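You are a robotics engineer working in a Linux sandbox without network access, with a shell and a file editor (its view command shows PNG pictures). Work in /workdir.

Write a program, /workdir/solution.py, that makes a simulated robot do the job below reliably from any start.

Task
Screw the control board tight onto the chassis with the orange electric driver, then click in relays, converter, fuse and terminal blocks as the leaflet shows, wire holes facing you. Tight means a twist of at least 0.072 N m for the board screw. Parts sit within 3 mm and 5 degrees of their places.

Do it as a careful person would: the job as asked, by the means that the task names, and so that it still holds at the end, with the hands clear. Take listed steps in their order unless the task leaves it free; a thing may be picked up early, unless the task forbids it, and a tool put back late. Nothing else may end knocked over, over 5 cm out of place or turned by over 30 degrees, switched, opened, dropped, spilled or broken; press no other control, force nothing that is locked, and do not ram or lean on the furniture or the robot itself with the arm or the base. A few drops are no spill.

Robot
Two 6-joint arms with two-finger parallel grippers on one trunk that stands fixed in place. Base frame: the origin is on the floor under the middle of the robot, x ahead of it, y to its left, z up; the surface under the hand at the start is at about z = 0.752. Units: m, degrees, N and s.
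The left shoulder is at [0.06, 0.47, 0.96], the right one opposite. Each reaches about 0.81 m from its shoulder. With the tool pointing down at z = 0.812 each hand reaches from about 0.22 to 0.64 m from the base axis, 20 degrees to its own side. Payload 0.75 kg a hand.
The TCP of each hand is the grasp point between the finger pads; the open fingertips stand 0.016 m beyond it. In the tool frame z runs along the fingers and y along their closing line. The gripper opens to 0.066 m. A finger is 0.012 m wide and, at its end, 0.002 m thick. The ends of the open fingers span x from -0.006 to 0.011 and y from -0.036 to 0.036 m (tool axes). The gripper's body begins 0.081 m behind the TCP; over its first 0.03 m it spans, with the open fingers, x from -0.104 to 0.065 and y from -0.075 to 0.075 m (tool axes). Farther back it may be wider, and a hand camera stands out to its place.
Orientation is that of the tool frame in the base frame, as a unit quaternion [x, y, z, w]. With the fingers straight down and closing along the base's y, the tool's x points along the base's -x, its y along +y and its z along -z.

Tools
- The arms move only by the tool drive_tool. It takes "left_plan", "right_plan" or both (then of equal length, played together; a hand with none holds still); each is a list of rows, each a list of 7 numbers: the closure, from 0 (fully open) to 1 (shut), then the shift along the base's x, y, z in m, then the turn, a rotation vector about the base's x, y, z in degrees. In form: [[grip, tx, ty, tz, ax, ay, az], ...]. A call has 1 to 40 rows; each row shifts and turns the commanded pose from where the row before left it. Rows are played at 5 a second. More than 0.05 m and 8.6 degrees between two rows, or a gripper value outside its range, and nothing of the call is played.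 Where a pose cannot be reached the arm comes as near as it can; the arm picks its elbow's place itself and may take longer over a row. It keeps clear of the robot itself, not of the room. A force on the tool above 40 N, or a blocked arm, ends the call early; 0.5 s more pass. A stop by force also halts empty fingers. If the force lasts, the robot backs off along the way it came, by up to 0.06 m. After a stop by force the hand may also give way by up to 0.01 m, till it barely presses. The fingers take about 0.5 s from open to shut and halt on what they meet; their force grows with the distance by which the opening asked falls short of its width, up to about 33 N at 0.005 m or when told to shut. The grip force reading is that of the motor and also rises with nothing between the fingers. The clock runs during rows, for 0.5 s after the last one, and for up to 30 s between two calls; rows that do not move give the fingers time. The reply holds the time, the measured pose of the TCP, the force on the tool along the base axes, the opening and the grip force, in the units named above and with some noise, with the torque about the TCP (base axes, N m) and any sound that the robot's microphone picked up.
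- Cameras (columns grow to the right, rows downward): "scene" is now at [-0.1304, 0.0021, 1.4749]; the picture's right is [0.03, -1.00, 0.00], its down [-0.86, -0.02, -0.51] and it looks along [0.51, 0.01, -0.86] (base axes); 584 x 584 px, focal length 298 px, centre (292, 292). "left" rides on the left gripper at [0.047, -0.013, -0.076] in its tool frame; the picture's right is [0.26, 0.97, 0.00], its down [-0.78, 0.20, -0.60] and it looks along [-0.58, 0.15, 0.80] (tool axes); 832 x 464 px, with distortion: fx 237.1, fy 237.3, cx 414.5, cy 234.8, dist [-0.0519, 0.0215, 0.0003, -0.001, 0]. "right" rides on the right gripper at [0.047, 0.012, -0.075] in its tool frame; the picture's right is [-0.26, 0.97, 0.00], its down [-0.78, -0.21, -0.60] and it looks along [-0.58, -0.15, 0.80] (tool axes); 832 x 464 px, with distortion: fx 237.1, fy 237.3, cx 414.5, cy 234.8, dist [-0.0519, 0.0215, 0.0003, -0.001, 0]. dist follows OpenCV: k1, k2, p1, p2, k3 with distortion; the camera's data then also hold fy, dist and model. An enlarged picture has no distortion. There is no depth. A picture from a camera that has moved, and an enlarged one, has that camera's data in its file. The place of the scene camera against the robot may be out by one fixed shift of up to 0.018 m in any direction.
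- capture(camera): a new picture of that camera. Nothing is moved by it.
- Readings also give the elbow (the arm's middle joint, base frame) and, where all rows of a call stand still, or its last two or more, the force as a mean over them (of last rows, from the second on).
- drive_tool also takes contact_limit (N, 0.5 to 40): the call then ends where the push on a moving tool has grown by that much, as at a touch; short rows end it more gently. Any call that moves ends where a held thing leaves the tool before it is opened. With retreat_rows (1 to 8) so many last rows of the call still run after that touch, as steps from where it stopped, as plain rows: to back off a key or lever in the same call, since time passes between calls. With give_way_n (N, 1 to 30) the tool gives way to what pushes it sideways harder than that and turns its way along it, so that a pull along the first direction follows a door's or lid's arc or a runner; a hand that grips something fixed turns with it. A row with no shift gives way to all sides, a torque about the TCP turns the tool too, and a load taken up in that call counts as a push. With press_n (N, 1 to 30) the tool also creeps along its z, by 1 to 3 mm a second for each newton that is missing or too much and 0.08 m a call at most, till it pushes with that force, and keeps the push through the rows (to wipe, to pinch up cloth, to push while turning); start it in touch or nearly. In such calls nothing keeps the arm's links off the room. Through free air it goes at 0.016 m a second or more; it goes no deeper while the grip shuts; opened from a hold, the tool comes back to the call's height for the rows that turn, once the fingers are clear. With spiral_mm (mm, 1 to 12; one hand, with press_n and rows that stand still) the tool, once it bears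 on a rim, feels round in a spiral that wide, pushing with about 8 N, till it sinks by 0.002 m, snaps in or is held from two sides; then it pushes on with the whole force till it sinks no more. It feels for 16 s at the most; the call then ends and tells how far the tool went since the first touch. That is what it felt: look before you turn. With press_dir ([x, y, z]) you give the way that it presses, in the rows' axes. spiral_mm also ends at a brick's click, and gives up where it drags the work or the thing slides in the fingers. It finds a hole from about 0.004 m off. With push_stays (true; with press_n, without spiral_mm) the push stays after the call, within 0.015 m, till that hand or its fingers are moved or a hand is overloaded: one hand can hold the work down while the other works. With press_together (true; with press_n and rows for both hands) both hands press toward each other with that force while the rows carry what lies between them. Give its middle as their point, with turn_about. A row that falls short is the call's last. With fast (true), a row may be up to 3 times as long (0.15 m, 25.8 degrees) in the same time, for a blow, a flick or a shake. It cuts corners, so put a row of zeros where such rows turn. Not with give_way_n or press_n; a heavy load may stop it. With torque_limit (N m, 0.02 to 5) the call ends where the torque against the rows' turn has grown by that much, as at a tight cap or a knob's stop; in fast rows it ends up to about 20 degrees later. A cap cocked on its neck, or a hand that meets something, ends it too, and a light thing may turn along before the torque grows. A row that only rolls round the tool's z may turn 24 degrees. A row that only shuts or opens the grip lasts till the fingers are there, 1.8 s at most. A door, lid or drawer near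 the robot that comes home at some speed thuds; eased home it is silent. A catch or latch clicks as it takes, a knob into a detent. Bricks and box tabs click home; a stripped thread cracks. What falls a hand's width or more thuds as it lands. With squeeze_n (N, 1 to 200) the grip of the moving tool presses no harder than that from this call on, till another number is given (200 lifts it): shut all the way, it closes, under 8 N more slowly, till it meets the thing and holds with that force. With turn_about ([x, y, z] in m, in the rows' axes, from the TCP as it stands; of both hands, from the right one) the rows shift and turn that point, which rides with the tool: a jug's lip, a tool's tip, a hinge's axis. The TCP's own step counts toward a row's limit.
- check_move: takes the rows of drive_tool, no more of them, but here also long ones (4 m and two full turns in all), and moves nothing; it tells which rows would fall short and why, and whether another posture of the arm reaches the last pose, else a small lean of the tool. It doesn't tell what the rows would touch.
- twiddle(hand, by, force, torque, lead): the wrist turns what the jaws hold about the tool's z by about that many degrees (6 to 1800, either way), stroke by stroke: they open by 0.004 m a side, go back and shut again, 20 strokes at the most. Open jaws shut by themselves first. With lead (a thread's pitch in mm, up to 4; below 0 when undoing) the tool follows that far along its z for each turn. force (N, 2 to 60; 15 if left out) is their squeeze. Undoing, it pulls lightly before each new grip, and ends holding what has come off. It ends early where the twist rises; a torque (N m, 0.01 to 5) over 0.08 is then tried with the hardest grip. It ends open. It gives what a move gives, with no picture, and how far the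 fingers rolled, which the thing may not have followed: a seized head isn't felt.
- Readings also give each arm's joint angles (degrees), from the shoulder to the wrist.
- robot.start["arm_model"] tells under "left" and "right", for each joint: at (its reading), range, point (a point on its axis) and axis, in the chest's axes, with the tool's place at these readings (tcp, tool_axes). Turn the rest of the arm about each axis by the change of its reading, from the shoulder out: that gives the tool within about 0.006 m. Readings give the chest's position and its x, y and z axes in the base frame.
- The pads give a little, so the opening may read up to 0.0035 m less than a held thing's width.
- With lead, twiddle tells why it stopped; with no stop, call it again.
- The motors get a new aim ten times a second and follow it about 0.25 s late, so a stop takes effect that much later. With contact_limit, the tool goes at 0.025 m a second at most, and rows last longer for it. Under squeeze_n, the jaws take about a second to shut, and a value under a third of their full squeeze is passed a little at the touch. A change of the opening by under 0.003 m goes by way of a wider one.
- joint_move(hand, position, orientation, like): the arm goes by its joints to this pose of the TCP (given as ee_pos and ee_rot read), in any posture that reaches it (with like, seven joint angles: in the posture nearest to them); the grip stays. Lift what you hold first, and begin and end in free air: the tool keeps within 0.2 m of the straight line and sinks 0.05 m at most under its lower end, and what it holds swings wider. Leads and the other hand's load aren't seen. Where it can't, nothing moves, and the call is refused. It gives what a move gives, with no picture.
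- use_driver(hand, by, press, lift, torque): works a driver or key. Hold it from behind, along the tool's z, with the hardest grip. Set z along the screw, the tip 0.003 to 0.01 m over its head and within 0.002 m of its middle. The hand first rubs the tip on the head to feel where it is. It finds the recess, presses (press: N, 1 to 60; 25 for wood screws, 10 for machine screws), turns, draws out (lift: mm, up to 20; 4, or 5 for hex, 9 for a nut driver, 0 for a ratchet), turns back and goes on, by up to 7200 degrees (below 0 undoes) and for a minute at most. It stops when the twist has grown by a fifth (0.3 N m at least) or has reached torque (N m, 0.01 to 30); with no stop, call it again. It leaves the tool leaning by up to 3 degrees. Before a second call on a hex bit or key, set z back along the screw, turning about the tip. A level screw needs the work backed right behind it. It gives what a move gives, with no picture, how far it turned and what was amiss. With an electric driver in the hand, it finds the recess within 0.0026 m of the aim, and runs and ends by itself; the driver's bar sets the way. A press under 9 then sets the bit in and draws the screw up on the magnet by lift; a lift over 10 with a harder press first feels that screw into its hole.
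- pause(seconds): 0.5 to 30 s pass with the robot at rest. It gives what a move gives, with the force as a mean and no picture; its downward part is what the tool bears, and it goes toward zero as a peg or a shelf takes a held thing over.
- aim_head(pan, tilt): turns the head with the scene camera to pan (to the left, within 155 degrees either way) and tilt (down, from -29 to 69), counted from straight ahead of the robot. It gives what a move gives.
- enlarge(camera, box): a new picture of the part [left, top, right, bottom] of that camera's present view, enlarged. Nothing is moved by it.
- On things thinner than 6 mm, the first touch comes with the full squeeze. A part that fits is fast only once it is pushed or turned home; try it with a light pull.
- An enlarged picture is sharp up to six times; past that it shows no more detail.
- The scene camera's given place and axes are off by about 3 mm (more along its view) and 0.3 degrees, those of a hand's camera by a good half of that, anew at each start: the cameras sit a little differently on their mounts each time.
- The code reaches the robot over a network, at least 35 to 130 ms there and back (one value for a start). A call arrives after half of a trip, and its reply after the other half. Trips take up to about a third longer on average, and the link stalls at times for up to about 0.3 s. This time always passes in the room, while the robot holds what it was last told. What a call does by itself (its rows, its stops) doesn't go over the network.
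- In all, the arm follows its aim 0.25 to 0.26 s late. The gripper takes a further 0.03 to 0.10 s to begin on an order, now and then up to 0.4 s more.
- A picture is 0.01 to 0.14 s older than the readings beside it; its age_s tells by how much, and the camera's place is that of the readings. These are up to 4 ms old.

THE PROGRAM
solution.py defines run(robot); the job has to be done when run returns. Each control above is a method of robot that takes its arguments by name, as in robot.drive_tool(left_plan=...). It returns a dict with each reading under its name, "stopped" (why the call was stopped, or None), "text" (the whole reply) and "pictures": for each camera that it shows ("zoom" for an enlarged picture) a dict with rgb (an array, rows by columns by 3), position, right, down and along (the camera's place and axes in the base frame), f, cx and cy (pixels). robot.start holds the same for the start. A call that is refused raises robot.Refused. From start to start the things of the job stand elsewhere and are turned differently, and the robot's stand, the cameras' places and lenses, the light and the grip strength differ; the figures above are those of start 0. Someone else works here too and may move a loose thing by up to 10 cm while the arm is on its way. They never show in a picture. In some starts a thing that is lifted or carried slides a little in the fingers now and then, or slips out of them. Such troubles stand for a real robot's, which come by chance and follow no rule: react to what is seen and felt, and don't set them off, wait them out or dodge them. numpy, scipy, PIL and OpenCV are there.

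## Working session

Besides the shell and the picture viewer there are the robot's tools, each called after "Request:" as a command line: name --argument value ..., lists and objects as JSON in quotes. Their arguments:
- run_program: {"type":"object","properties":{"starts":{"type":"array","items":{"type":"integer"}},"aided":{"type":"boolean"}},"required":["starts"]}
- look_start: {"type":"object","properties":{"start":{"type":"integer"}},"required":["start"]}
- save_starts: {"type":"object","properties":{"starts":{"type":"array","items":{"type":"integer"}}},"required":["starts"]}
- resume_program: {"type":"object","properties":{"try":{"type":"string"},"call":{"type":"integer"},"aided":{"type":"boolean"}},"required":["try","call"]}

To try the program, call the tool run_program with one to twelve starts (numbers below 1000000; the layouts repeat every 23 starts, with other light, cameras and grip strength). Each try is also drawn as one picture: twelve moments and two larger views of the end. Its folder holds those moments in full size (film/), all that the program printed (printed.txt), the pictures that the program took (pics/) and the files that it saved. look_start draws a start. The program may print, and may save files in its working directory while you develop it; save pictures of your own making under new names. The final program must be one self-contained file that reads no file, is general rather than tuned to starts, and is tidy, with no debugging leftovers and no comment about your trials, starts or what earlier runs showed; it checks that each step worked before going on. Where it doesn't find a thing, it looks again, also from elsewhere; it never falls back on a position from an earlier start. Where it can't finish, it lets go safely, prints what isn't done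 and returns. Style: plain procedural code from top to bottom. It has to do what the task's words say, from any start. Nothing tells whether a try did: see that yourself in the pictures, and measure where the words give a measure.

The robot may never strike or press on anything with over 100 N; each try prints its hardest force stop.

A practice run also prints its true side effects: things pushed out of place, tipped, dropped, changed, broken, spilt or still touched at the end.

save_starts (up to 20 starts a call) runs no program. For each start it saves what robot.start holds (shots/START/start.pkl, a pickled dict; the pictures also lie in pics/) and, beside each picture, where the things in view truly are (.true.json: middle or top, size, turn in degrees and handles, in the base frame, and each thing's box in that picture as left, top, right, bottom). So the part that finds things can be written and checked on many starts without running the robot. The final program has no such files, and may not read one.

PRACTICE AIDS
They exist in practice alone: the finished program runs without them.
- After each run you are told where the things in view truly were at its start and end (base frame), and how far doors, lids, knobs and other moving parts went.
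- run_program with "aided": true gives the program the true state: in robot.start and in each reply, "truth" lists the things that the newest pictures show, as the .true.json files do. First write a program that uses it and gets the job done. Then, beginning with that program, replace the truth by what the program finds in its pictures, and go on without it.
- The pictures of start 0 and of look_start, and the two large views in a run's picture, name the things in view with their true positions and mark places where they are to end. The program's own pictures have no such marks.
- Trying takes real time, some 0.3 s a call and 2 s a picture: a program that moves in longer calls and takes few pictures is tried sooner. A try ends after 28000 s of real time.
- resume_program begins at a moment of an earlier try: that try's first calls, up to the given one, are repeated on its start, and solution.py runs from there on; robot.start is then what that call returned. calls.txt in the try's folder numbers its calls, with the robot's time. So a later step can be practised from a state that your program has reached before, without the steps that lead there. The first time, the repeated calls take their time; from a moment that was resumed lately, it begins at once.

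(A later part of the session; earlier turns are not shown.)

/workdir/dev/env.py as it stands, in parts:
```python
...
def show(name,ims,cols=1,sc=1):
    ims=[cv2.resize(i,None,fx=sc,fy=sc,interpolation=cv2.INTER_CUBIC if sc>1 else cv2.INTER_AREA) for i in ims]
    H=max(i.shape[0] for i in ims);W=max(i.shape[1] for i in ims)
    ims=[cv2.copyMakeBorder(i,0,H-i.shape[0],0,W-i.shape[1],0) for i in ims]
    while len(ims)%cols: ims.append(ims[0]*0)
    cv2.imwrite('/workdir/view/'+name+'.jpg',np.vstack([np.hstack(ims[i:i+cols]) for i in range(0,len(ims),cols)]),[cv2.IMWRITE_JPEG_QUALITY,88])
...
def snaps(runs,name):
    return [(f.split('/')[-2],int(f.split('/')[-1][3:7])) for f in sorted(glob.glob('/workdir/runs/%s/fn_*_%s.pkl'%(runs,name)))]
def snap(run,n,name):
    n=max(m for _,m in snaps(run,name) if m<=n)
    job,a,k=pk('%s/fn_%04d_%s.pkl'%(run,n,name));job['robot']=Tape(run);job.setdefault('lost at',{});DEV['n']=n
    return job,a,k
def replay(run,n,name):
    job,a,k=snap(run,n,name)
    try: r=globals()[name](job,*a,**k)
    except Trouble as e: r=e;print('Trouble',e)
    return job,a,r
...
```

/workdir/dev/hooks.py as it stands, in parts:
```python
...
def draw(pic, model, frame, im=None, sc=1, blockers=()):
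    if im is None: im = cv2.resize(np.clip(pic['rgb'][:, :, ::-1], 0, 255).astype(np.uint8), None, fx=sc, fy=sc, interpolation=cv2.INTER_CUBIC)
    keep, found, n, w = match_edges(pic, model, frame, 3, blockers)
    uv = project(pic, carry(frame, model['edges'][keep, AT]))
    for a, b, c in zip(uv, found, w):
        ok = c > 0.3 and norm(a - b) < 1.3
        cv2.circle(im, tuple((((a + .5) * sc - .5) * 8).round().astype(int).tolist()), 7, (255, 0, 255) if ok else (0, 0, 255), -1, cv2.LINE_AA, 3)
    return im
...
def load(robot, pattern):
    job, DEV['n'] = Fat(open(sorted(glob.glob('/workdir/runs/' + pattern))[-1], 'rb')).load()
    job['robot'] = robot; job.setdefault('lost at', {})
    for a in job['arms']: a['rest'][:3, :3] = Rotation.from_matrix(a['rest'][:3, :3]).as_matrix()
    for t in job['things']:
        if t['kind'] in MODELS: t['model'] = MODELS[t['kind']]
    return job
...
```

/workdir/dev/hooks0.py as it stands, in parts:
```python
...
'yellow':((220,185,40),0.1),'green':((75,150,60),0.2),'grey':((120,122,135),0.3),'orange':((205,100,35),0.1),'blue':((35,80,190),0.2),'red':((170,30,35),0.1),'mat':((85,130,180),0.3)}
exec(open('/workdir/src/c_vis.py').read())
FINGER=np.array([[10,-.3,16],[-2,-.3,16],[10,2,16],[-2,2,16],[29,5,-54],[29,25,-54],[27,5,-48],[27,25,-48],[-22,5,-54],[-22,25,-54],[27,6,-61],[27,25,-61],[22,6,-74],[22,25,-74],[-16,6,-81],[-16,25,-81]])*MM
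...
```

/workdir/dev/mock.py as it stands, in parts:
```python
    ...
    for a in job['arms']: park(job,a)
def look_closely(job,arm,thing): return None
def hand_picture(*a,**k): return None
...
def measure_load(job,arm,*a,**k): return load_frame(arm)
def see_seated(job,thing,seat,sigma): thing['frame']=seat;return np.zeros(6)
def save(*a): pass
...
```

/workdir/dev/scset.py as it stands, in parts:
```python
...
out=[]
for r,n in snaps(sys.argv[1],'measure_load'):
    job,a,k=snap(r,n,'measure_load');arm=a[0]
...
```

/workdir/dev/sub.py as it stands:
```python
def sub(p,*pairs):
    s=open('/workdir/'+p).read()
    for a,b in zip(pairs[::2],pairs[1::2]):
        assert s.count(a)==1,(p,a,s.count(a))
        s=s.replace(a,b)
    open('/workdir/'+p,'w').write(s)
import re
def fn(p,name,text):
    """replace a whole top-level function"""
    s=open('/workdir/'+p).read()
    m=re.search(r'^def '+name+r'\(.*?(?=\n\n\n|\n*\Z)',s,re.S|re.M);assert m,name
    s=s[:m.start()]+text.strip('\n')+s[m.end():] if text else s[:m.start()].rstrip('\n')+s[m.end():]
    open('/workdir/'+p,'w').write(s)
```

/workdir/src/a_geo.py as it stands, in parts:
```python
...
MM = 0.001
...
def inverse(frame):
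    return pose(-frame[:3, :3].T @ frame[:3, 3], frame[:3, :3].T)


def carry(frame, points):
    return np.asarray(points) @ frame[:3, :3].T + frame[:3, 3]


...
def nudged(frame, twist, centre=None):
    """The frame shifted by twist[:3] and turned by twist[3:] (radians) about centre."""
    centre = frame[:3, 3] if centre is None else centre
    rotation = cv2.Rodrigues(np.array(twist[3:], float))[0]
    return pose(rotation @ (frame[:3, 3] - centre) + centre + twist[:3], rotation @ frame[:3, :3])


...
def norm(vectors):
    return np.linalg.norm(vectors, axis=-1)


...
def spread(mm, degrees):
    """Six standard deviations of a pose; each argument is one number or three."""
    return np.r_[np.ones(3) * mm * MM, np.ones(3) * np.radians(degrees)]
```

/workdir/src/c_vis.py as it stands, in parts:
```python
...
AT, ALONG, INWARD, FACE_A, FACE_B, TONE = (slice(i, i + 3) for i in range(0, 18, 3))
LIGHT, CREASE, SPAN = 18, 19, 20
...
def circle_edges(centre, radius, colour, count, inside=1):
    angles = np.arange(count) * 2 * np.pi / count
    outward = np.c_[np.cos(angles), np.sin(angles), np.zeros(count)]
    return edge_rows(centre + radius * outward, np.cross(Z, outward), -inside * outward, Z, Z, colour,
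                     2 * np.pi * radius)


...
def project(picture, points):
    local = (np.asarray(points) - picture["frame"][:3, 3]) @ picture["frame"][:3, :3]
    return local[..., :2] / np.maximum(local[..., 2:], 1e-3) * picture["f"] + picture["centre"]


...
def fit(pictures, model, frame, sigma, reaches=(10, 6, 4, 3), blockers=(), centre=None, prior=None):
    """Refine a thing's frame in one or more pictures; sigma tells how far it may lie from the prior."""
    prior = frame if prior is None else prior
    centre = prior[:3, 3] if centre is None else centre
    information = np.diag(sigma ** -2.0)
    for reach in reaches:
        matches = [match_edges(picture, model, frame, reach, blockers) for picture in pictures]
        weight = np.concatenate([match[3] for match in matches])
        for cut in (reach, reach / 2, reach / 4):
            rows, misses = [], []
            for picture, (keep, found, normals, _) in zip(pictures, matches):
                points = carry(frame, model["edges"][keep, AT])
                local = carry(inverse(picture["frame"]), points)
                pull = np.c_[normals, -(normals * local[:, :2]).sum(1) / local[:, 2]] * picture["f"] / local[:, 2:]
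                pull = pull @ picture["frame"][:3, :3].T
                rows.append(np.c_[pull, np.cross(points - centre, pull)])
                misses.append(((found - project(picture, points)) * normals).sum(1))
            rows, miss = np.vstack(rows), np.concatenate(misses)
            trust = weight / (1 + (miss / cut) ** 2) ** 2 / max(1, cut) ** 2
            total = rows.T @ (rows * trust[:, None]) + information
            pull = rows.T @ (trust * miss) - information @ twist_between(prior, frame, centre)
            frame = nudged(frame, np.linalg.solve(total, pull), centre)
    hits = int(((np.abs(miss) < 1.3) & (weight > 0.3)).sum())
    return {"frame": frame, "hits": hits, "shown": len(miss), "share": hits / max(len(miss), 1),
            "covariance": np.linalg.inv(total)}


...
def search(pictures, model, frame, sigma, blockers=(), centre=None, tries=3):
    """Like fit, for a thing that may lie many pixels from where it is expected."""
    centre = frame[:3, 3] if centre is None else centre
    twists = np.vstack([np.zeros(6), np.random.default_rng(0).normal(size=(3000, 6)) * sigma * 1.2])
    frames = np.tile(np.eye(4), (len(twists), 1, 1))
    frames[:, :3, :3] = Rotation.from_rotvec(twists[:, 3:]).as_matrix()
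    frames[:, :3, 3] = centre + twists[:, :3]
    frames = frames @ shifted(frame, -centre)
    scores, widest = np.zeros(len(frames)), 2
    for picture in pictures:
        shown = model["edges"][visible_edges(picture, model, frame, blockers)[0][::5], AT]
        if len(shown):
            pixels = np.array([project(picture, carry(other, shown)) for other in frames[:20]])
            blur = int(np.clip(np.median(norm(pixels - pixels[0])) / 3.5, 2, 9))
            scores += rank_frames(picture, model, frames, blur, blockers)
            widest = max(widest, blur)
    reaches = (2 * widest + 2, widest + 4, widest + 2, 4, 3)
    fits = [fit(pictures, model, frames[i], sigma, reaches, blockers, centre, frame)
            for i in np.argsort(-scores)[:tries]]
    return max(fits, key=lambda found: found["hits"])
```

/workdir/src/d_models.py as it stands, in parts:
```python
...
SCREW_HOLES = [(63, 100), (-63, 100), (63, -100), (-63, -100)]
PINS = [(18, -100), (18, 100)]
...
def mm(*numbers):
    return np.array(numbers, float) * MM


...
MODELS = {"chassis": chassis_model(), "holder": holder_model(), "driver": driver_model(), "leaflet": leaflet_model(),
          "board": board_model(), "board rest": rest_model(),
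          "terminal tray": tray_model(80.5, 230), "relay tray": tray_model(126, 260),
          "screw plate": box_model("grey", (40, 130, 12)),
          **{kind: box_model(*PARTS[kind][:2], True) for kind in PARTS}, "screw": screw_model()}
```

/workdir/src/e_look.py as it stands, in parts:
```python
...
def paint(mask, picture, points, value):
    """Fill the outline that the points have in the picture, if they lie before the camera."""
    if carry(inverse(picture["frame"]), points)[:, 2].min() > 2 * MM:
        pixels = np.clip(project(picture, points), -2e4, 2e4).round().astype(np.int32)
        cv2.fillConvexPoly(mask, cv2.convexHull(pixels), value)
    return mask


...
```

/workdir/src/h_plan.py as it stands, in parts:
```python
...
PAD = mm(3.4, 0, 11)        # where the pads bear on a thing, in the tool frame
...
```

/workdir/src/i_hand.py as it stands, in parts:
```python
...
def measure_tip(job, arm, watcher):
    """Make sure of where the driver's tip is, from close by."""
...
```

View /workdir/view/a.jpg

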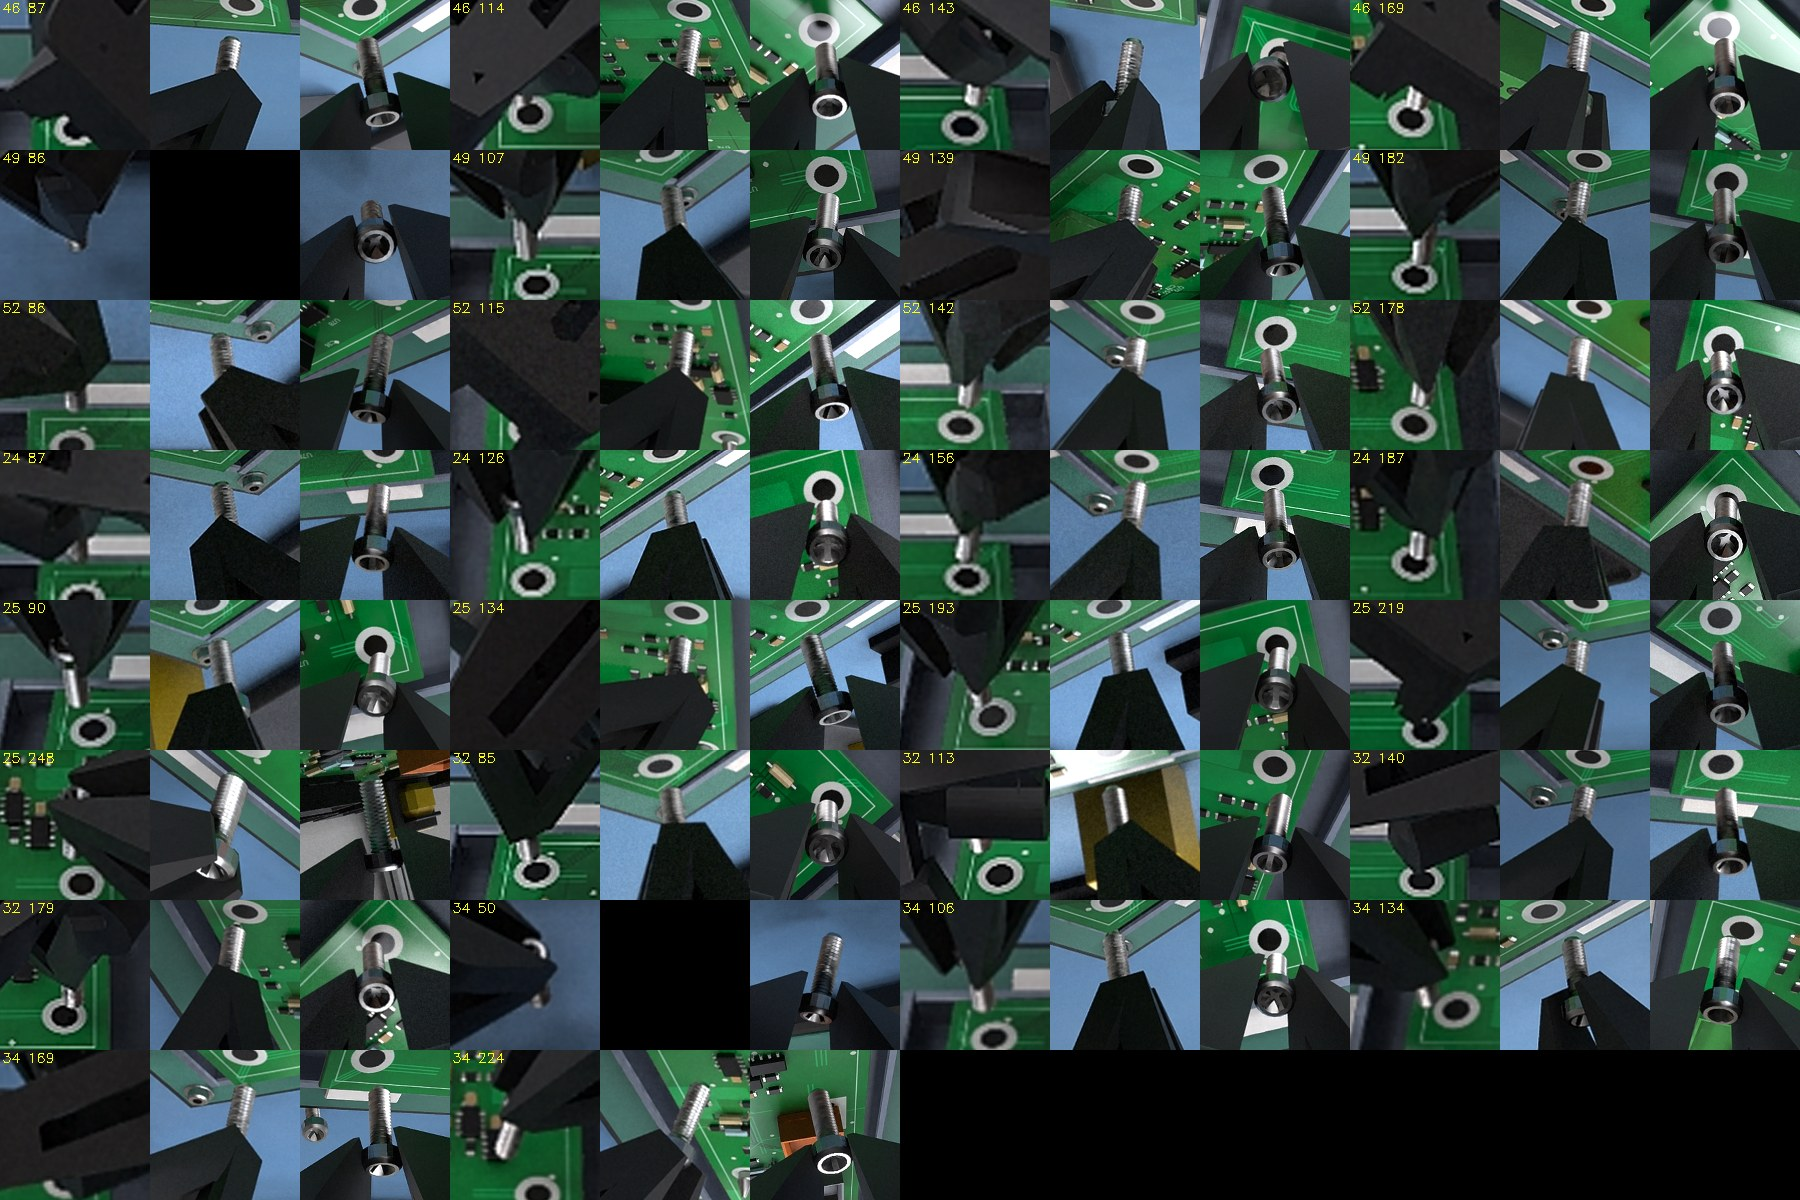

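```bash
cd /workdir && cat > dev/tscrew.py <<'E'
exec(open('/workdir/dev/env.py').read())
S=pickle.load(open('dev/scset.pkl','rb'));model=MODELS['screw']
first={}
for s in S:
    for v in s['views']: v['rgb']=v['rgb'].astype(np.float32)
    s['first']=first.setdefault((s['run'],s['take']),s['hold'])
def masked(s):
    out=[]
    for v in s['views']:
        v=dict(v,free=v['free'].copy())
        for x,y in SCREW_HOLES+PINS:
            paint(v['free'],v,carry(inverse(s['H'])@s['B'],circle_edges(mm(x,y,0),5.6*MM,'white',16)[:,AT]),0)
        out.append(v)
    return out
def err(s,F):
    if not s['truth']: return np.zeros(3)
    m=carry(inverse(s['B'])@s['H']@F,mm(0,0,10));c=np.array(s['chassis']['centre'][:2]+[0.7721])
    return (s['B'][:3,:3]@m-(np.array(s['truth']['centre'])-c))*1000
def crop(s,v,F,size=170):
    p=carry(s['first'],mm(0,0,10));uv=project(v,p);d=norm(p-v['frame'][:3,3]);k=size/(0.030*v['f']/d)
    M=np.array([[k,0,size/2-k*uv[0]],[0,k,size/2-k*uv[1]]])
    return cv2.warpAffine(draw(v,model,F,blockers=s['bl']),M,(size,size),flags=cv2.INTER_CUBIC)
E
python3 - <<'E'
import sys;sys.path.insert(0,'dev')
from sub import *
sub('src/c_vis.py','''    return {"frame": frame, "hits": hits, "shown": len(miss), "share": hits / max(len(miss), 1),
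            "covariance": np.linalg.inv(total)}''','''    share = hits / max(len(miss), 1)
    return {"frame": frame, "hits": hits, "shown": len(miss), "share": share, "score": hits * share,
            "covariance": np.linalg.inv(total)}''',
'''    return max(fits, key=lambda found: found["hits"])''','''    return max(fits, key=lambda found: found["score"])''')
E
python3 - <<'E'
exec(open('dev/tscrew.py').read())
sig=spread((1.2,0.8,1.2),(2,3,2))
for s in S:
    line='%s %3d %d'%(s['run'][-2:],s['n'],s['truth']['tilt'] if s['truth'] else -1)
    for views in (s['views'],masked(s)):
        f=search(views,model,s['first'],sig,s['bl'],PAD)
        line+=' | %3d %.2f tip %s err %s'%(f['hits'],f['share'],' '.join('%5.1f'%x for x in (f['frame']-s['first'])[:3,3]*1000),' '.join('%5.1f'%x for x in err(s,f['frame'])))
    print(line,'| prior',' '.join('%5.1f'%x for x in err(s,s['first'])))
E
```

```text
46  87 3 |  53 0.75 tip  -0.9  -0.8  -0.6 err   0.0  -0.3   1.1 |  53 0.75 tip  -0.9  -0.8  -0.6 err   0.0  -0.3   1.1 | prior  -0.2   0.1   0.0
46 114 0 |  41 0.66 tip  -1.3   0.0   1.3 err  -0.2   0.3   1.8 |  35 0.66 tip  -1.3   0.0   1.3 err  -0.1   0.2   1.7 | prior  -0.8  -0.9   2.7
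46 143 2 |  33 0.77 tip   1.7   0.4  -1.0 err  -0.3  -0.3   0.5 |  30 0.97 tip   1.5   0.3  -1.0 err  -0.3  -0.2   0.4 | prior  -0.8   0.9  -0.9
46 169 2 |  45 0.66 tip   0.2   0.3   0.1 err  -0.8  -0.2   0.6 |  36 0.67 tip   1.0   0.6  -0.2 err  -1.2  -0.6   0.7 | prior  -0.4  -0.0   0.8
46 179 2 |  39 0.66 tip   0.2   0.3   0.1 err  -1.5   0.1   1.0 |  37 0.76 tip  -0.0   0.3  -0.0 err  -1.5   0.2   1.2 | prior  -1.1   0.3   1.1
49  86 4 |  31 0.84 tip  -0.1  -1.1  -0.3 err  -0.2  -0.5   1.3 |  31 0.84 tip  -0.1  -1.1  -0.3 err  -0.2  -0.5   1.3 | prior  -0.8  -0.1   1.0
49 107 1 |  54 0.68 tip  -0.1   0.2  -0.9 err  -0.1   0.4   0.7 |  45 0.61 tip  -0.1   0.2  -0.7 err  -0.1   0.4   0.5 | prior   0.0   0.3  -0.2
49 139 2 |  58 0.71 tip  -0.5   0.6  -0.3 err  -0.5   0.4   0.3 |  54 0.69 tip  -0.6   0.5  -0.3 err  -0.6   0.3   0.4 | prior  -0.7   0.0  -0.2
49 154 0 |  58 0.70 tip  -0.3  -0.0  -1.0 err  -1.3   0.1   0.5 |  58 0.70 tip  -0.3  -0.0  -1.0 err  -1.3   0.1   0.5 | prior  -0.7   0.5  -0.5
49 182 2 |  48 0.66 tip   0.8   0.4  -0.5 err  -0.1  -0.2   1.5 |  39 0.68 tip   1.7   0.6  -0.0 err  -0.1  -0.1   0.8 | prior   1.1   0.3   1.2
52  86 1 |  61 0.77 tip  -0.1   0.3  -0.2 err   0.6   0.7   0.9 |  61 0.77 tip  -0.1   0.3  -0.2 err   0.6   0.7   0.9 | prior   0.6   0.4   0.6
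52 115 2 |  66 0.77 tip   0.2  -0.2   0.7 err  -0.6   0.1   0.7 |  66 0.77 tip   0.2  -0.2   0.7 err  -0.6   0.1   0.7 | prior  -0.7  -0.0   1.4
52 142 2 |  41 0.59 tip  -0.9  -0.8   0.6 err  -0.6  -0.5  -0.2 |  38 0.61 tip  -1.1  -0.8  -0.1 err  -0.4  -0.4   0.6 | prior  -1.3  -0.3   0.1
52 178 2 |  33 0.63 tip  -0.2  -1.0  -0.8 err   0.2  -0.8   0.7 |  31 0.70 tip   0.5  -0.8  -0.7 err  -0.1  -0.8   0.6 | prior  -0.3  -0.0  -0.1
24  87 2 |  56 0.76 tip   0.3  -0.3  -0.5 err   1.0   0.2   1.1 |  56 0.76 tip   0.3  -0.3  -0.5 err   1.0   0.2   1.1 | prior   1.6  -0.1   0.9
24  97 3 |  54 0.77 tip   0.4  -0.5  -0.3 err   0.9   0.2   0.6 |  45 0.90 tip   0.7  -0.5  -0.0 err   1.1   0.1   0.2 | prior   1.5   0.1   0.5
24 126 1 |  31 0.55 tip  -0.4   0.7   0.2 err   0.1   0.5  -1.5 |  26 0.55 tip   0.4   0.4   0.4 err  -0.2   0.5  -1.6 | prior  -0.1  -0.0  -1.2
24 130 8 |  30 0.42 tip   4.3  -1.6   0.0 err  -3.1   1.4  -2.2 |  30 0.42 tip   4.3  -1.6   0.0 err  -3.1   1.4  -2.2 | prior   1.0   0.6  -1.7
24 156 1 |  54 0.67 tip  -0.1   0.3   1.0 err  -0.4  -0.3   1.5 |  48 0.71 tip  -0.2   0.3   0.9 err  -0.4  -0.3   1.6 | prior  -0.7  -0.5   2.4
24 187 1 |  38 0.62 tip   0.1   0.0   0.9 err   0.2   0.1  -0.0 |  18 0.60 tip   0.1  -0.3   0.3 err   0.4  -0.1   0.5 | prior   0.2   0.2   0.8
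25  90 4 |  49 0.44 tip   3.1  -0.8   0.1 err  -3.7   1.5   0.7 |  33 0.53 tip  -0.5   1.2  -0.4 err  -0.0   1.0   1.2 | prior  -0.8   0.7   0.8
25  94 5 |  51 0.63 tip  -0.9   1.2   0.4 err   0.8   1.1  -0.4 |  44 0.60 tip  -1.0   1.2  -1.0 err   0.3   1.1   1.0 | prior  -0.6   0.9   0.0
25 106 6 |  44 0.56 tip  -0.5   1.3  -1.2 err  -0.6   0.7   1.3 |  44 0.56 tip  -0.5   1.3  -1.2 err  -0.6   0.7   1.3 | prior  -1.2   0.2   0.1
25 134 7 |  61 0.77 tip  -0.5  -2.1   0.4 err  -1.1  -0.6   0.5 |  61 0.77 tip  -0.5  -2.1   0.4 err  -1.1  -0.6   0.5 | prior  -2.1  -0.3   0.5
25 138 1 |  65 0.78 tip  -0.4  -2.2   0.3 err  -1.5  -0.9   0.4 |  65 0.78 tip  -0.4  -2.2   0.3 err  -1.5  -0.9   0.4 | prior  -2.5  -0.5   0.5
25 148 1 |  62 0.78 tip  -0.2  -2.2   0.3 err  -1.8  -0.8   0.2 |  62 0.78 tip  -0.2  -2.2   0.3 err  -1.8  -0.8   0.2 | prior  -2.8  -0.3   0.5
25 156 2 |  54 0.95 tip  -0.5  -1.6   0.3 err  -1.4  -0.9   1.4 |  54 0.95 tip  -0.5  -1.6   0.3 err  -1.4  -0.9   1.4 | prior  -2.0  -0.5   1.4
25 161 2 |  55 0.96 tip  -0.7  -1.6   0.8 err  -1.1  -1.6  -0.9 |  55 0.96 tip  -0.7  -1.6   0.8 err  -1.1  -1.6  -0.9 | prior  -1.5  -2.3  -0.7
25 193 3 |  41 0.71 tip  -0.1   1.0   0.7 err  -1.5   0.1   0.2 |  30 0.73 tip  -0.5   1.0   0.5 err  -1.4   0.1   0.4 | prior  -1.9  -0.4   0.9
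25 219 2 |  30 0.35 tip   0.1   3.4   1.1 err  -1.2   1.9  -1.1 |  42 0.69 tip  -0.4   0.0  -1.8 err   0.9  -0.2   1.8 | prior   1.1   0.4  -0.0
25 223 1 |  44 0.73 tip  -0.6  -0.1  -1.5 err   0.9   0.2   1.4 |  44 0.73 tip  -0.6  -0.1  -1.5 err   0.9   0.2   1.4 | prior   0.9   0.4  -0.3
25 248 4 |  73 0.74 tip   0.3   1.2  -0.4 err   0.6  -0.8  -0.1 |  73 0.74 tip   0.3   1.2  -0.4 err   0.6  -0.8  -0.1 | prior   1.3  -0.9   0.0
32  85 2 |  31 0.65 tip  -0.1   0.5  -0.4 err   0.3  -0.7   1.0 |  19 0.73 tip  -0.0   0.5  -1.1 err   0.4  -0.5   1.7 | prior  -0.1  -0.6   0.7
32 113 3 |  54 0.73 tip  -1.7   1.0   0.8 err  -0.5  -0.4   0.5 |  54 0.73 tip  -1.7   1.0   0.8 err  -0.5  -0.4   0.5 | prior  -2.1  -1.0   0.6
32 140 4 |  53 0.78 tip  -1.1   0.8  -0.4 err  -0.3  -1.4   1.2 |  53 0.78 tip  -1.1   0.8  -0.4 err  -0.3  -1.4   1.2 | prior  -0.4  -1.9   0.4
32 151 2 |  52 0.75 tip  -1.9   1.1   0.2 err   0.7  -0.3   0.6 |  52 0.75 tip  -1.9   1.1   0.2 err   0.7  -0.3   0.6 | prior  -0.1  -1.6  -0.1
32 179 2 |  43 0.75 tip   0.0  -0.6   1.7 err  -0.3  -0.1   0.4 |  28 0.76 tip  -0.1  -0.6   1.2 err  -0.3  -0.2   0.9 | prior  -0.7  -0.1   2.1
32 188 1 |  37 0.69 tip   0.2  -0.4   1.4 err  -1.2  -0.6   0.9 |  33 0.75 tip   0.3  -0.4   1.5 err  -1.3  -0.6   0.8 | prior  -1.3  -0.5   2.3
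32 203 3 |  43 0.61 tip   3.3   0.5   1.5 err  -2.0  -1.9   0.0 |  24 0.75 tip   0.6  -0.0   0.4 err  -0.8  -0.8   1.5 | prior  -0.4  -0.3   2.0
34  50 2 |  45 0.80 tip  -1.4   0.6   1.9 err   0.7  -0.3   0.2 |  45 0.80 tip  -1.4   0.6   1.9 err   0.7  -0.3   0.2 | prior  -0.5   1.2   0.6
34  53 2 |  47 0.84 tip  -1.4   0.6   2.0 err   1.0   0.5   0.1 |  47 0.84 tip  -1.4   0.6   2.0 err   1.0   0.5   0.1 | prior  -0.2   2.1   0.6
34 106 2 |  37 0.76 tip  -1.2   0.7   0.3 err   0.3  -0.1   1.6 |  34 0.79 tip  -1.4   0.8   0.2 err   0.3  -0.1   1.6 | prior  -1.0   0.2   1.9
34 134 1 |  57 0.71 tip   0.4  -0.1  -0.8 err  -0.3  -0.2   0.2 |  53 0.80 tip   0.5  -0.1  -0.8 err  -0.3  -0.3   0.1 | prior  -0.2  -0.8  -0.3
34 169 7 |  63 0.72 tip  -2.1   1.6   1.7 err   0.8  -1.1   1.2 |  63 0.72 tip  -2.1   1.6   1.7 err   0.8  -1.1   1.2 | prior  -0.7  -3.0   1.3
34 173 3 |  65 0.78 tip  -2.2   1.6   1.6 err   0.5  -0.8   1.4 |  65 0.78 tip  -2.2   1.6   1.6 err   0.5  -0.8   1.4 | prior  -1.0  -2.6   1.5
34 183 3 |  63 0.79 tip  -2.1   1.6   1.3 err  -0.0  -0.8   1.7 |  63 0.79 tip  -2.1   1.6   1.3 err  -0.0  -0.8   1.7 | prior  -1.0  -2.5   1.7
34 224 13 |  63 0.58 tip  -2.6  -0.9   1.6 err  -0.3  -0.7   1.3 |  63 0.58 tip  -2.6  -0.9   1.6 err  -0.3  -0.7   1.3 | prior  -0.3  -3.3   0.7
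34 228 1 |  76 0.66 tip  -2.5  -0.9   2.2 err  -0.0  -0.3   1.4 |  68 0.65 tip  -1.5  -0.9   3.1 err   0.1  -0.8   0.2 | prior   0.0  -3.2   2.0
34 236 2 |  74 0.65 tip  -2.9  -0.6   1.9 err  -0.5  -0.2   1.2 |  66 0.63 tip  -3.0  -0.6   1.9 err  -0.5  -0.1   1.3 | prior  -0.2  -3.2   1.5
```

```bash
cd /workdir && python3 - <<'E'
exec(open('dev/tscrew.py').read())
sig=spread((1.2,0.8,1.2),(2,3,2));ims=[]
for s in S:
    if (s['run'][-2:],s['n']) not in (('24',126),('24',130),('25',90),('49',107)): continue
    views=masked(s)
    f=search(views,model,s['first'],sig,s['bl'],PAD)
    g=fit(views,model,s['first'],sig,(8,6,4,3),s['bl'],PAD)
    h=search(views,model,s['first'],sig,s['bl'],PAD,10)
    for x in (f,g,h): print(s['n'],x['hits'],round(x['share'],2),(x['frame']-s['first'])[:3,3]*1000,err(s,x['frame']))
    ims+=[crop(s,v,x['frame'],300) for x in (f,g) for v in views]
show('a',ims,6,1)
E
```

```text
107 45 0.61 [-0.05  0.17 -0.73] [-0.07  0.39  0.5 ]
107 42 0.58 [-0.03  0.12 -0.66] [-0.05  0.43  0.44]
107 47 0.65 [-0.06  0.15 -0.84] [-0.13  0.4   0.62]
126 26 0.55 [0.36 0.42 0.44] [-0.24  0.54 -1.64]
126 18 0.39 [0.12 0.53 0.26] [ 0.07  0.48 -1.46]
126 26 0.58 [1.31 0.12 0.66] [-0.98  0.61 -1.87]
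130 30 0.42 [ 4.26 -1.65  0.04] [-3.11  1.38 -2.22]
130 33 0.69 [ 0.45  0.3  -1.6 ] [ 0.5   1.24 -0.16]
130 29 0.57 [ 1.01 -1.81 -1.63] [-0.54 -0.2  -0.12]
90 33 0.53 [-0.48  1.2  -0.41] [-0.01  1.02  1.19]
90 27 0.44 [-0.36  1.08  0.22] [0.08 1.01 0.57]
90 40 0.65 [-0.92  1.16 -0.5 ] [0.19 0.99 1.29]
```

View /workdir/view/a.jpg

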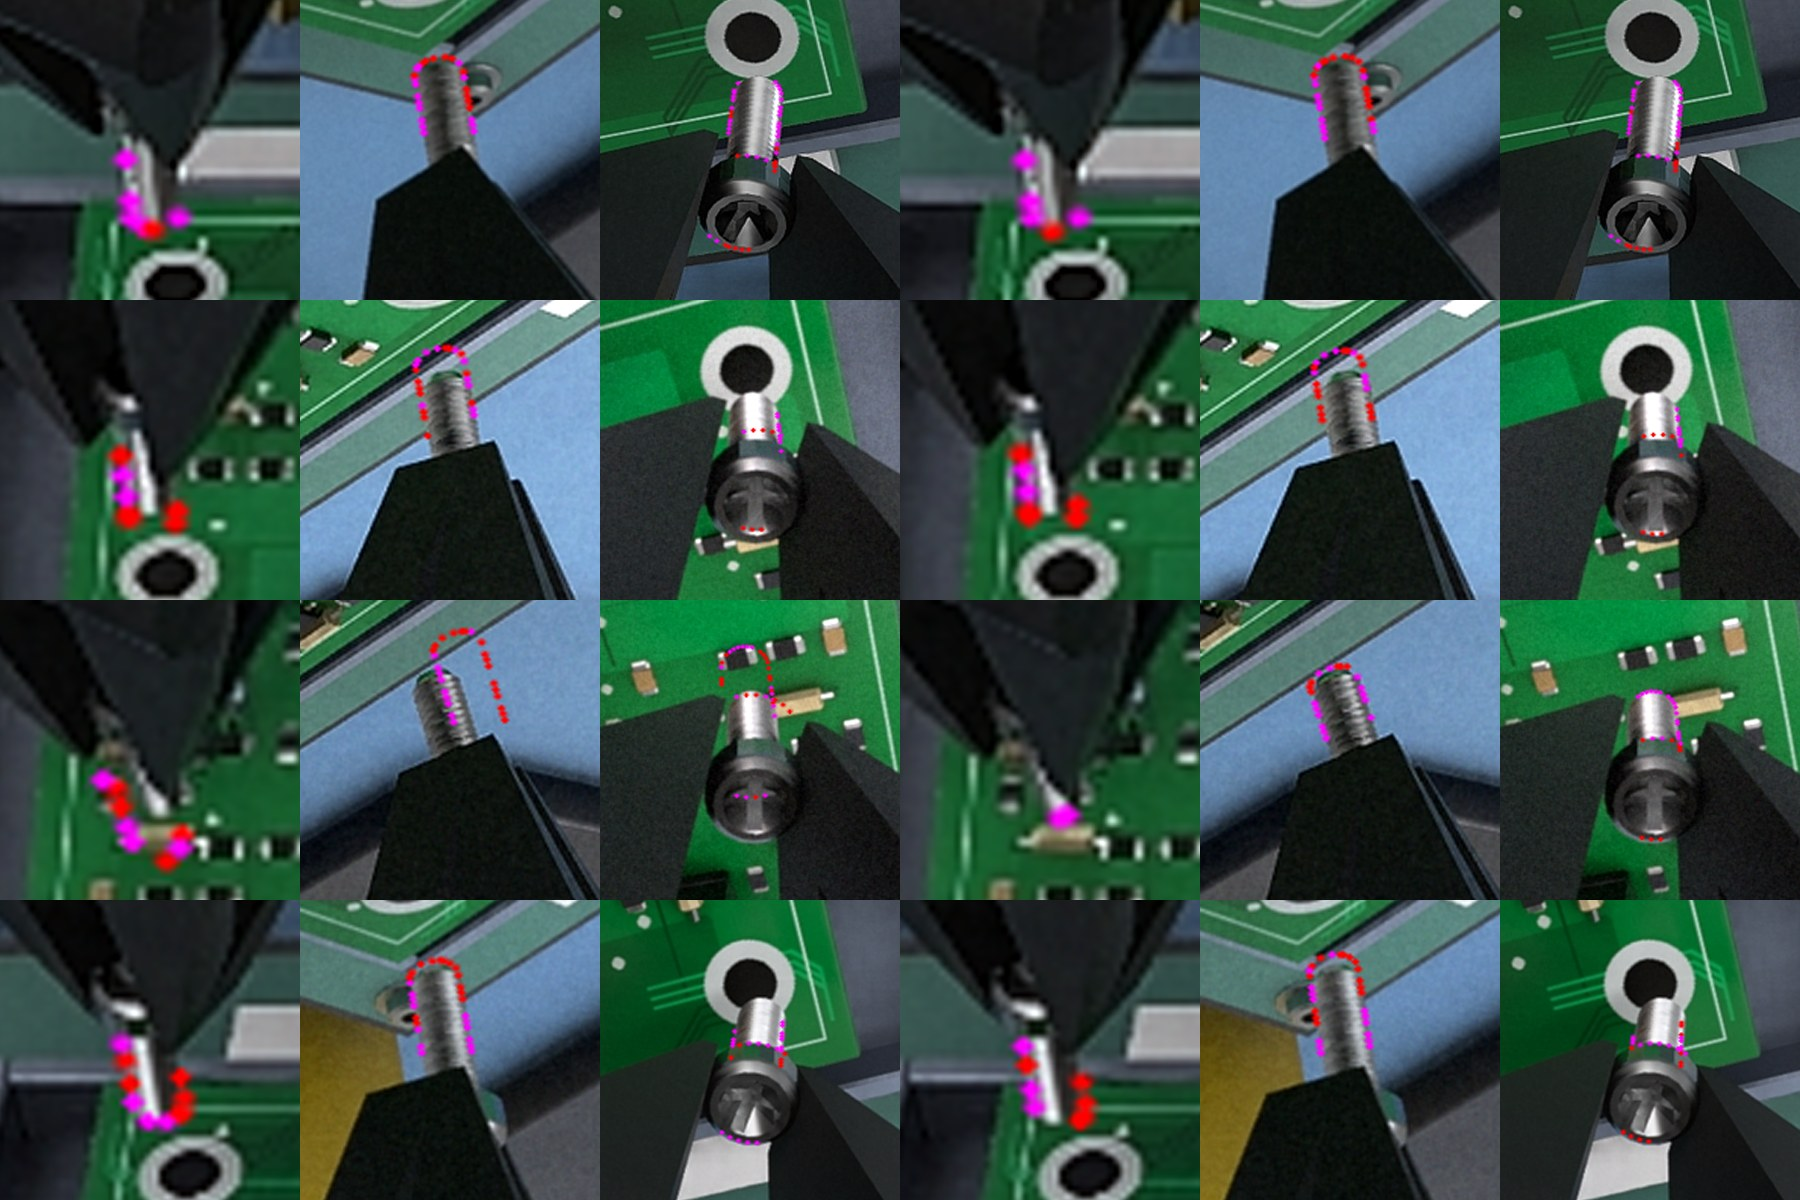

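```bash
cd /workdir && python3 - <<'E'
import sys;sys.path.insert(0,'dev')
from sub import *
sub('src/c_vis.py','''            for i in np.argsort(-scores)[:tries]]''','''            for i in {0, *np.argsort(-scores)[:tries]}]''')
E
cat > dev/t1.py <<'E'
exec(open('dev/tscrew.py').read())
sig=spread((1.2,0.8,1.2),(2,3,2))
def mk(k,d):
    def edge_strength(edges, inner, outer, backdrop):
        scale = np.stack([edges[..., LIGHT], 1 + 0 * edges[..., LIGHT], 1 + 0 * edges[..., LIGHT]], -1)
        coloured = norm((outer - edges[..., TONE]) * scale) - norm((inner - edges[..., TONE]) * scale)
        bare = (norm(inner - backdrop) - norm(outer - backdrop))
        bare = np.minimum(bare, k * (d - norm(inner[..., 1:])))
        return np.where(edges[..., LIGHT] > 0, coloured, bare)
    return edge_strength
rng=np.random.default_rng(1)
P=[[nudged(s['first'],rng.normal(size=6)*spread((1,0.4,1),(1,3,1)),PAD) for _ in range(2)]+[s['first']] for s in S]
for k,d in eval(sys.argv[1]):
    edge_strength=mk(k,d)
    for m in (0,1):
        E=[];sh=[];W=[]
        for s,ps in zip(S,P):
            views=masked(s) if m else s['views']
            for p in ps:
                f=search(views,model,p,sig,s['bl'],PAD,5);E.append(err(s,f['frame'])-[0,0,.7]);sh.append(f['share'])
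            w=search(views,model,p,spread((4,0.8,4),(1,14,1)),s['bl'],PAD,6);W.append(norm(err(s,w['frame'])-[0,0,.7])>2.5 and w['score']>1.2*f['score'])
        e=norm(np.array(E));print(k,d,m,'median %.2f >2: %d >2.5: %d >3.5: %d share %.2f wide-wrong %d'%(np.median(e),(e>2).sum(),(e>2.5).sum(),(e>3.5).sum(),np.mean(sh),sum(W)),flush=True)
E
(python3 dev/t1.py "[(100,9),(2,0.35)]" > /tmp/a1 &  python3 dev/t1.py "[(2,0.28),(1.5,0.5)]" > /tmp/a2; wait); cat /tmp/a1 /tmp/a2
```

```text
100 9 0 median 1.11 >2: 17 >2.5: 7 >3.5: 0 share 0.71 wide-wrong 0
100 9 1 median 1.13 >2: 13 >2.5: 8 >3.5: 1 share 0.73 wide-wrong 0
2 0.35 0 median 1.07 >2: 9 >2.5: 4 >3.5: 1 share 0.70 wide-wrong 1
2 0.35 1 median 1.10 >2: 11 >2.5: 8 >3.5: 0 share 0.71 wide-wrong 1
2 0.28 0 median 1.06 >2: 4 >2.5: 2 >3.5: 1 share 0.69 wide-wrong 1
2 0.28 1 median 1.11 >2: 7 >2.5: 5 >3.5: 0 share 0.70 wide-wrong 1
1.5 0.5 0 median 1.09 >2: 10 >2.5: 3 >3.5: 1 share 0.72 wide-wrong 0
1.5 0.5 1 median 1.11 >2: 13 >2.5: 7 >3.5: 1 share 0.73 wide-wrong 0
```

```bash
cd /workdir && cat > dev/t2.py <<'E'
exec(open('dev/env.py').read())
old=edge_strength
def new(edges, inner, outer, backdrop):
    scale = np.stack([edges[..., LIGHT], 1 + 0 * edges[..., LIGHT], 1 + 0 * edges[..., LIGHT]], -1)
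    coloured = norm((outer - edges[..., TONE]) * scale) - norm((inner - edges[..., TONE]) * scale)
    bare = np.minimum(norm(inner - backdrop) - norm(outer - backdrop), 0.6 - 2 * norm(inner[..., 1:]))
    return np.where(edges[..., LIGHT] > 0, coloured, bare)
name=sys.argv[1]
for r,n in snaps('02[57]*',name):
    job,a,k=snap(r,n,name)
    th=a[1] if name=='look_closely' else a[0] if name=='see_seated' else a[0]['load']
    if th['kind']!=('driver' if name=='measure_load' else 'screw'): continue
    line='%s %d'%(r[-2:],n)
    for edge_strength in (old,new):
        o=io.StringIO()
        try:
            with contextlib.redirect_stdout(o):
                job,a,_=replay(r,n,name)
                if name=='measure_load': measure_tip(job,*a)
        except Exception as e: line=None;break
        l=[l for l in o.getvalue().split('\n') if any(w in l for w in ('] close','] seated','] tip'))]
        line+=' | '+' '.join(l[-1].replace('[',' ').replace(']',' ').split()[2:9])
    if line: print(line)
E
(python3 dev/t2.py look_closely > /tmp/a1; python3 dev/t2.py see_seated > /tmp/a2) & python3 dev/t2.py measure_load > /tmp/a3; wait; cat /tmp/a1 /tmp/a2 /tmp/a3 | sed 's/screw //g'
```

```text
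46 72 | 61 77 1.76 -0.22 -0.25 -0.17 | 51 73 1.7 0.35 -0.35 -0.42
46 101 | 44 59 1.57 -1.07 0.48 0.46 | 31 59 1.46 -0.69 0.61 0.03
46 130 | 29 39 1.54 -0.49 0.37 -0.2 | 28 39 1.5 -0.57 0.39 -0.34
46 157 | 46 59 1.54 0.42 -0.26 0.12 | 34 59 1.4 0.64 -0.27 -0.14
49 74 | 32 45 1.48 -3.23 1.85 -0.14 | 29 45 1.43 -3.2 1.84 -0.22
49 94 | 44 60 1.53 -0.78 0.11 0.08 | 35 60 1.49 -0.67 0. -0.1
49 124 | 64 83 1.53 -1.95 -0.88 0.36 | 51 82 1.45 -1.07 -0.4 -0.14
49 170 | 44 61 1.6 0.09 1.27 -0.1 | 34 61 1.48 0.16 1.11 -0.35
52 74 | 49 76 1.54 0.12 -0.81 -0.39 | 38 78 1.46 0.18 -0.89 -0.46
52 100 | 51 74 1.64 -0.14 -0.2 -0.22 | 36 72 1.51 0.17 -0.41 -0.43
52 130 | 49 57 1.69 -0.17 -0.03 0.06 | 36 57 1.56 -0.2 -0.2 0.24
52 163 | 38 49 1.66 -0.21 1.05 -0.36 | 32 49 1.56 -0.21 1.05 -0.31
24 75 | 49 76 1.48 -0.3 -0.07 -0.12 | 36 75 1.36 -0.04 -0.36 -0.29
24 112 | 43 52 1.52 0.1 0.28 -0.08 | 37 52 1.46 0.14 0.25 -0.16
24 144 | 52 66 1.58 -0.63 0.21 -0.09 | 34 67 1.44 -0.58 0.23 0.05
24 174 | 38 48 1.6 0.18 0.62 -0.06 | 30 48 1.51 0.25 0.58 -0.23
25 75 | 44 55 1.53 0.24 -0.4 -0.2 | 41 55 1.41 0.32 -0.47 -0.42
25 120 | 60 86 1.65 -0.98 -0.12 0.25 | 45 79 1.55 0.26 -0.27 -0.54
25 181 | 38 49 1.51 0.4 2.09 -0.62 | 34 50 1.42 0.46 2.03 -0.8
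25 207 | 45 68 1.54 -1.05 0.87 -0.2 | 35 68 1.43 -0.85 0.72 -0.5
25 237 | 48 75 1.06 -1.01 -1.85 0.28 | 47 75 1.1 -1.04 -1.9 0.27
32 73 | 39 49 1.55 0.38 0.37 -0.34 | 31 49 1.41 0.6 0.37 -0.51
32 101 | 51 67 1.47 -0.56 -0.47 0.16 | 37 68 1.37 -0.33 -0.43 -0.01
32 127 | 50 67 1.7 -0.4 0.77 -0.76 | 52 67 1.7 -0.4 0.76 -0.79
32 166 | 47 53 1.68 -0.39 2.71 -0.31 | 40 52 1.66 -0.35 2.7 -0.39
34 40 | 61 89 1.74 -2.74 -0.58 0.06 | 45 85 1.62 -2.08 -0.88 -0.23
34 94 | 37 48 1.48 -3.02 2.02 -0.13 | 31 48 1.37 -2.98 2. -0.21
34 121 | 55 75 1.63 -0.35 -0.18 -0.43 | 44 75 1.55 -0.08 -0.48 -0.45
34 154 | 58 81 1.61 -2.29 0.12 0.02 | 47 77 1.48 -1.64 0.94 -0.55
34 210 | 28 54 1.16 -0.33 -0.6 0.42 | 25 53 1.23 0.9 0.46 0.08
46 96 | 44 0.557 -0.59 -0.11 -4.99 0.18 | 39 0.506 -0.58 -0.15 -5.04 0.07
46 125 | 51 0.622 0.15 0.42 -0.36 -0.19 | 32 0.427 -0.34 -0.24 -4.97 -0.09
46 152 | 54 0.614 0.29 -0.34 -0.4 -0.14 | 47 0.54 0.28 -0.26 -0.33 0.25
46 188 | 66 0.742 -0.24 0.12 -0.27 -0.49 | 48 0.552 -0.37 0.09 -0.15 0.31
49 119 | 51 0.515 0.75 0.54 2.8 1.12 | 48 0.49 0.79 0.48 2.76 0.68
49 165 | 47 0.603 0.06 0.6 -0.25 0.29 | 28 0.467 -0.47 0.17 -5.05 0.48
49 193 | 48 0.539 0.34 -0.38 -0.54 0.6 | 37 0.446 -1.44 -0.09 -2.91 0.26
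52 95 | 51 0.526 0.34 0.62 -0.25 -0.16 | 37 0.363 0.53 0.4 0.09 -1.03
52 125 | 52 0.51 -0.69 0.02 1.03 1.54 | 26 0.265 -0.39 0.22 -0.29 -0.05
52 158 | 43 0.544 -0.68 0.14 -5.05 -0.41 | 43 0.544 -0.67 0.15 -5.06 -0.32
52 187 | 44 0.5 -0.01 -0.25 -0.55 -0.17 | 34 0.386 -0.46 0.18 -0.26 -0.1
24 106 | 29 0.309 -0.6 -0.15 -0.82 -0.85 | 17 0.395 -0.43 -0.12 -6.15 0.46
24 139 | 41 0.547 -0.43 -0.41 -4.98 0.35 | 39 0.513 -0.42 -0.4 -4.97 0.45
24 169 | 54 0.562 0.64 -0.04 2.53 1.33 | 39 0.394 0.67 -0.01 2.59 1.26
24 198 | 37 0.446 -0.09 0.01 -0.32 -0.12 | 35 0.427 -0.16 0.03 -0.24 0.08
25 115 | 39 0.52 -0.61 -0. -5.21 0.45 | 37 0.493 -0.6 0.02 -5.25 0.45
25 202 | 43 0.512 -0.13 0.32 -0.33 0.5 | 34 0.453 -0.5 -0.3 -3.25 0.39
25 232 | 21 0.318 -0.07 0.52 -4.99 0.25 | 36 0.474 -0.41 -0.23 -5.32 -0.3
25 259 | 60 0.508 -0.12 -0.24 -0.26 0.56 | 43 0.358 -0.31 -0.48 -0.04 0.19
32 95 | 57 0.588 -0.28 0.7 2.1 -0.47 | 38 0.469 -1.03 0.54 -3.05 -0.22
32 122 | 54 0.6 -0.31 0.25 -0.22 0.33 | 35 0.427 -1.67 -0.31 -2.83 -0.05
32 161 | 45 0.455 0.63 -0.4 -0.29 -0.8 | 35 0.427 -0.62 0.04 -5.15 -0.45
32 213 | 55 0.625 0.42 -0.2 -0.38 -0.13 | 43 0.489 0.24 -0.32 -0.18 0.75
34 115 | 46 0.541 0.57 0.18 -0.18 0.38 | 39 0.513 -0.73 -0.23 -5. 0.34
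34 149 | 61 0.616 0.15 -0.02 -0.38 -0.86 | 44 0.436 0. -0.04 -0.22 -0.13
34 192 | 47 0.511 0.35 -0.57 -0.43 0.12 | 33 0.434 -0.34 -0.41 -5.26 -0.88
34 245 | 59 0.621 -0.19 -0.44 -0.3 0.56 | 47 0.49 -0.22 -0.46 -0.22 0.44
46 208 | 233 0.795 0.47 0.08 0.08 | 207 0.706 0.59 0.25 0.25
46 257 | 197 0.824 0.41 0.15 0.03 | 130 0.546 0.37 -0.07 -0.23
46 288 | 147 0.662 0.66 -0.07 0.04 | 92 0.416 0.48 -0.19 -0.1
46 333 | 254 0.867 0.25 -0.22 0.45 | 220 0.751 0.22 -0.24 0.23
52 206 | 223 0.805 0.63 -0.48 0.08 | 214 0.775 0.61 -0.53 0.14
52 240 | 246 0.875 0.82 -1.04 0.51 | 154 0.548 0.69 -1.15 0.81
52 273 | 190 0.72 0.31 -1.13 0.32 | 139 0.525 -0.24 -0.92 0.27
52 310 | 147 0.803 -0.84 0.09 0.04 | 107 0.588 0.22 0.1 0.38
24 217 | 248 0.844 -0.18 0.76 -0.33 | 227 0.775 -0.43 0.69 -0.27
24 253 | 255 0.882 0.14 0.6 0.4 | 180 0.623 0.05 0.55 0.42
24 291 | 215 0.757 0.43 0.08 0.33 | 165 0.583 0.3 -0.04 0.34
24 386 | 215 0.736 0.49 0.02 0.41 | 175 0.601 0.19 -0.01 0.34
24 482 | 211 0.738 0.45 0.27 -0.24 | 168 0.583 0.35 0.28 -0.19
24 575 | 214 0.748 -0.36 0.2 0.2 | 184 0.646 0.32 0.12 0.09
24 680 | 215 0.741 0.57 -0.09 0.26 | 169 0.581 0.21 -0.13 0.25
24 775 | 215 0.752 0.38 0.04 0.22 | 170 0.594 0.17 0.07 0.26
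25 278 | 185 0.714 -0.18 0.2 0.08 | 167 0.65 -0.44 0.14 0.14
25 308 | 229 0.792 0.33 -0.18 0.24 | 200 0.697 0.08 -0.05 0.1
25 343 | 206 0.746 0.12 -0.38 0.25 | 162 0.589 -0.12 -0.37 0.4
25 398 | 217 0.854 0.73 -0.41 0.59 | 202 0.792 0.65 -0.46 0.59
32 232 | 196 0.708 -1.13 1.07 -0.73 | 157 0.561 -1.02 1.04 -0.36
32 285 | 189 0.759 0.26 -0.75 0.77 | 123 0.492 1.24 -0.46 0.24
32 320 | 119 0.717 0.08 0.41 0. | 109 0.653 0.27 0.59 -0.06
32 407 | 150 0.877 0.27 0.54 -0.21 | 95 0.556 0.27 0.42 -0.24
34 265 | 194 0.69 0.39 0.21 -0.46 | 162 0.574 0.38 0.22 -0.51
34 301 | 199 0.79 -0.14 -0.14 0.04 | 126 0.494 0.72 -0.1 0.03
34 334 | 242 0.804 0.43 -0.16 -0.04 | 168 0.562 0.9 -0.45 0.05
34 426 | 142 0.802 -0.06 0.49 -0.52 | 84 0.472 -0. 0.38 -0.54
```

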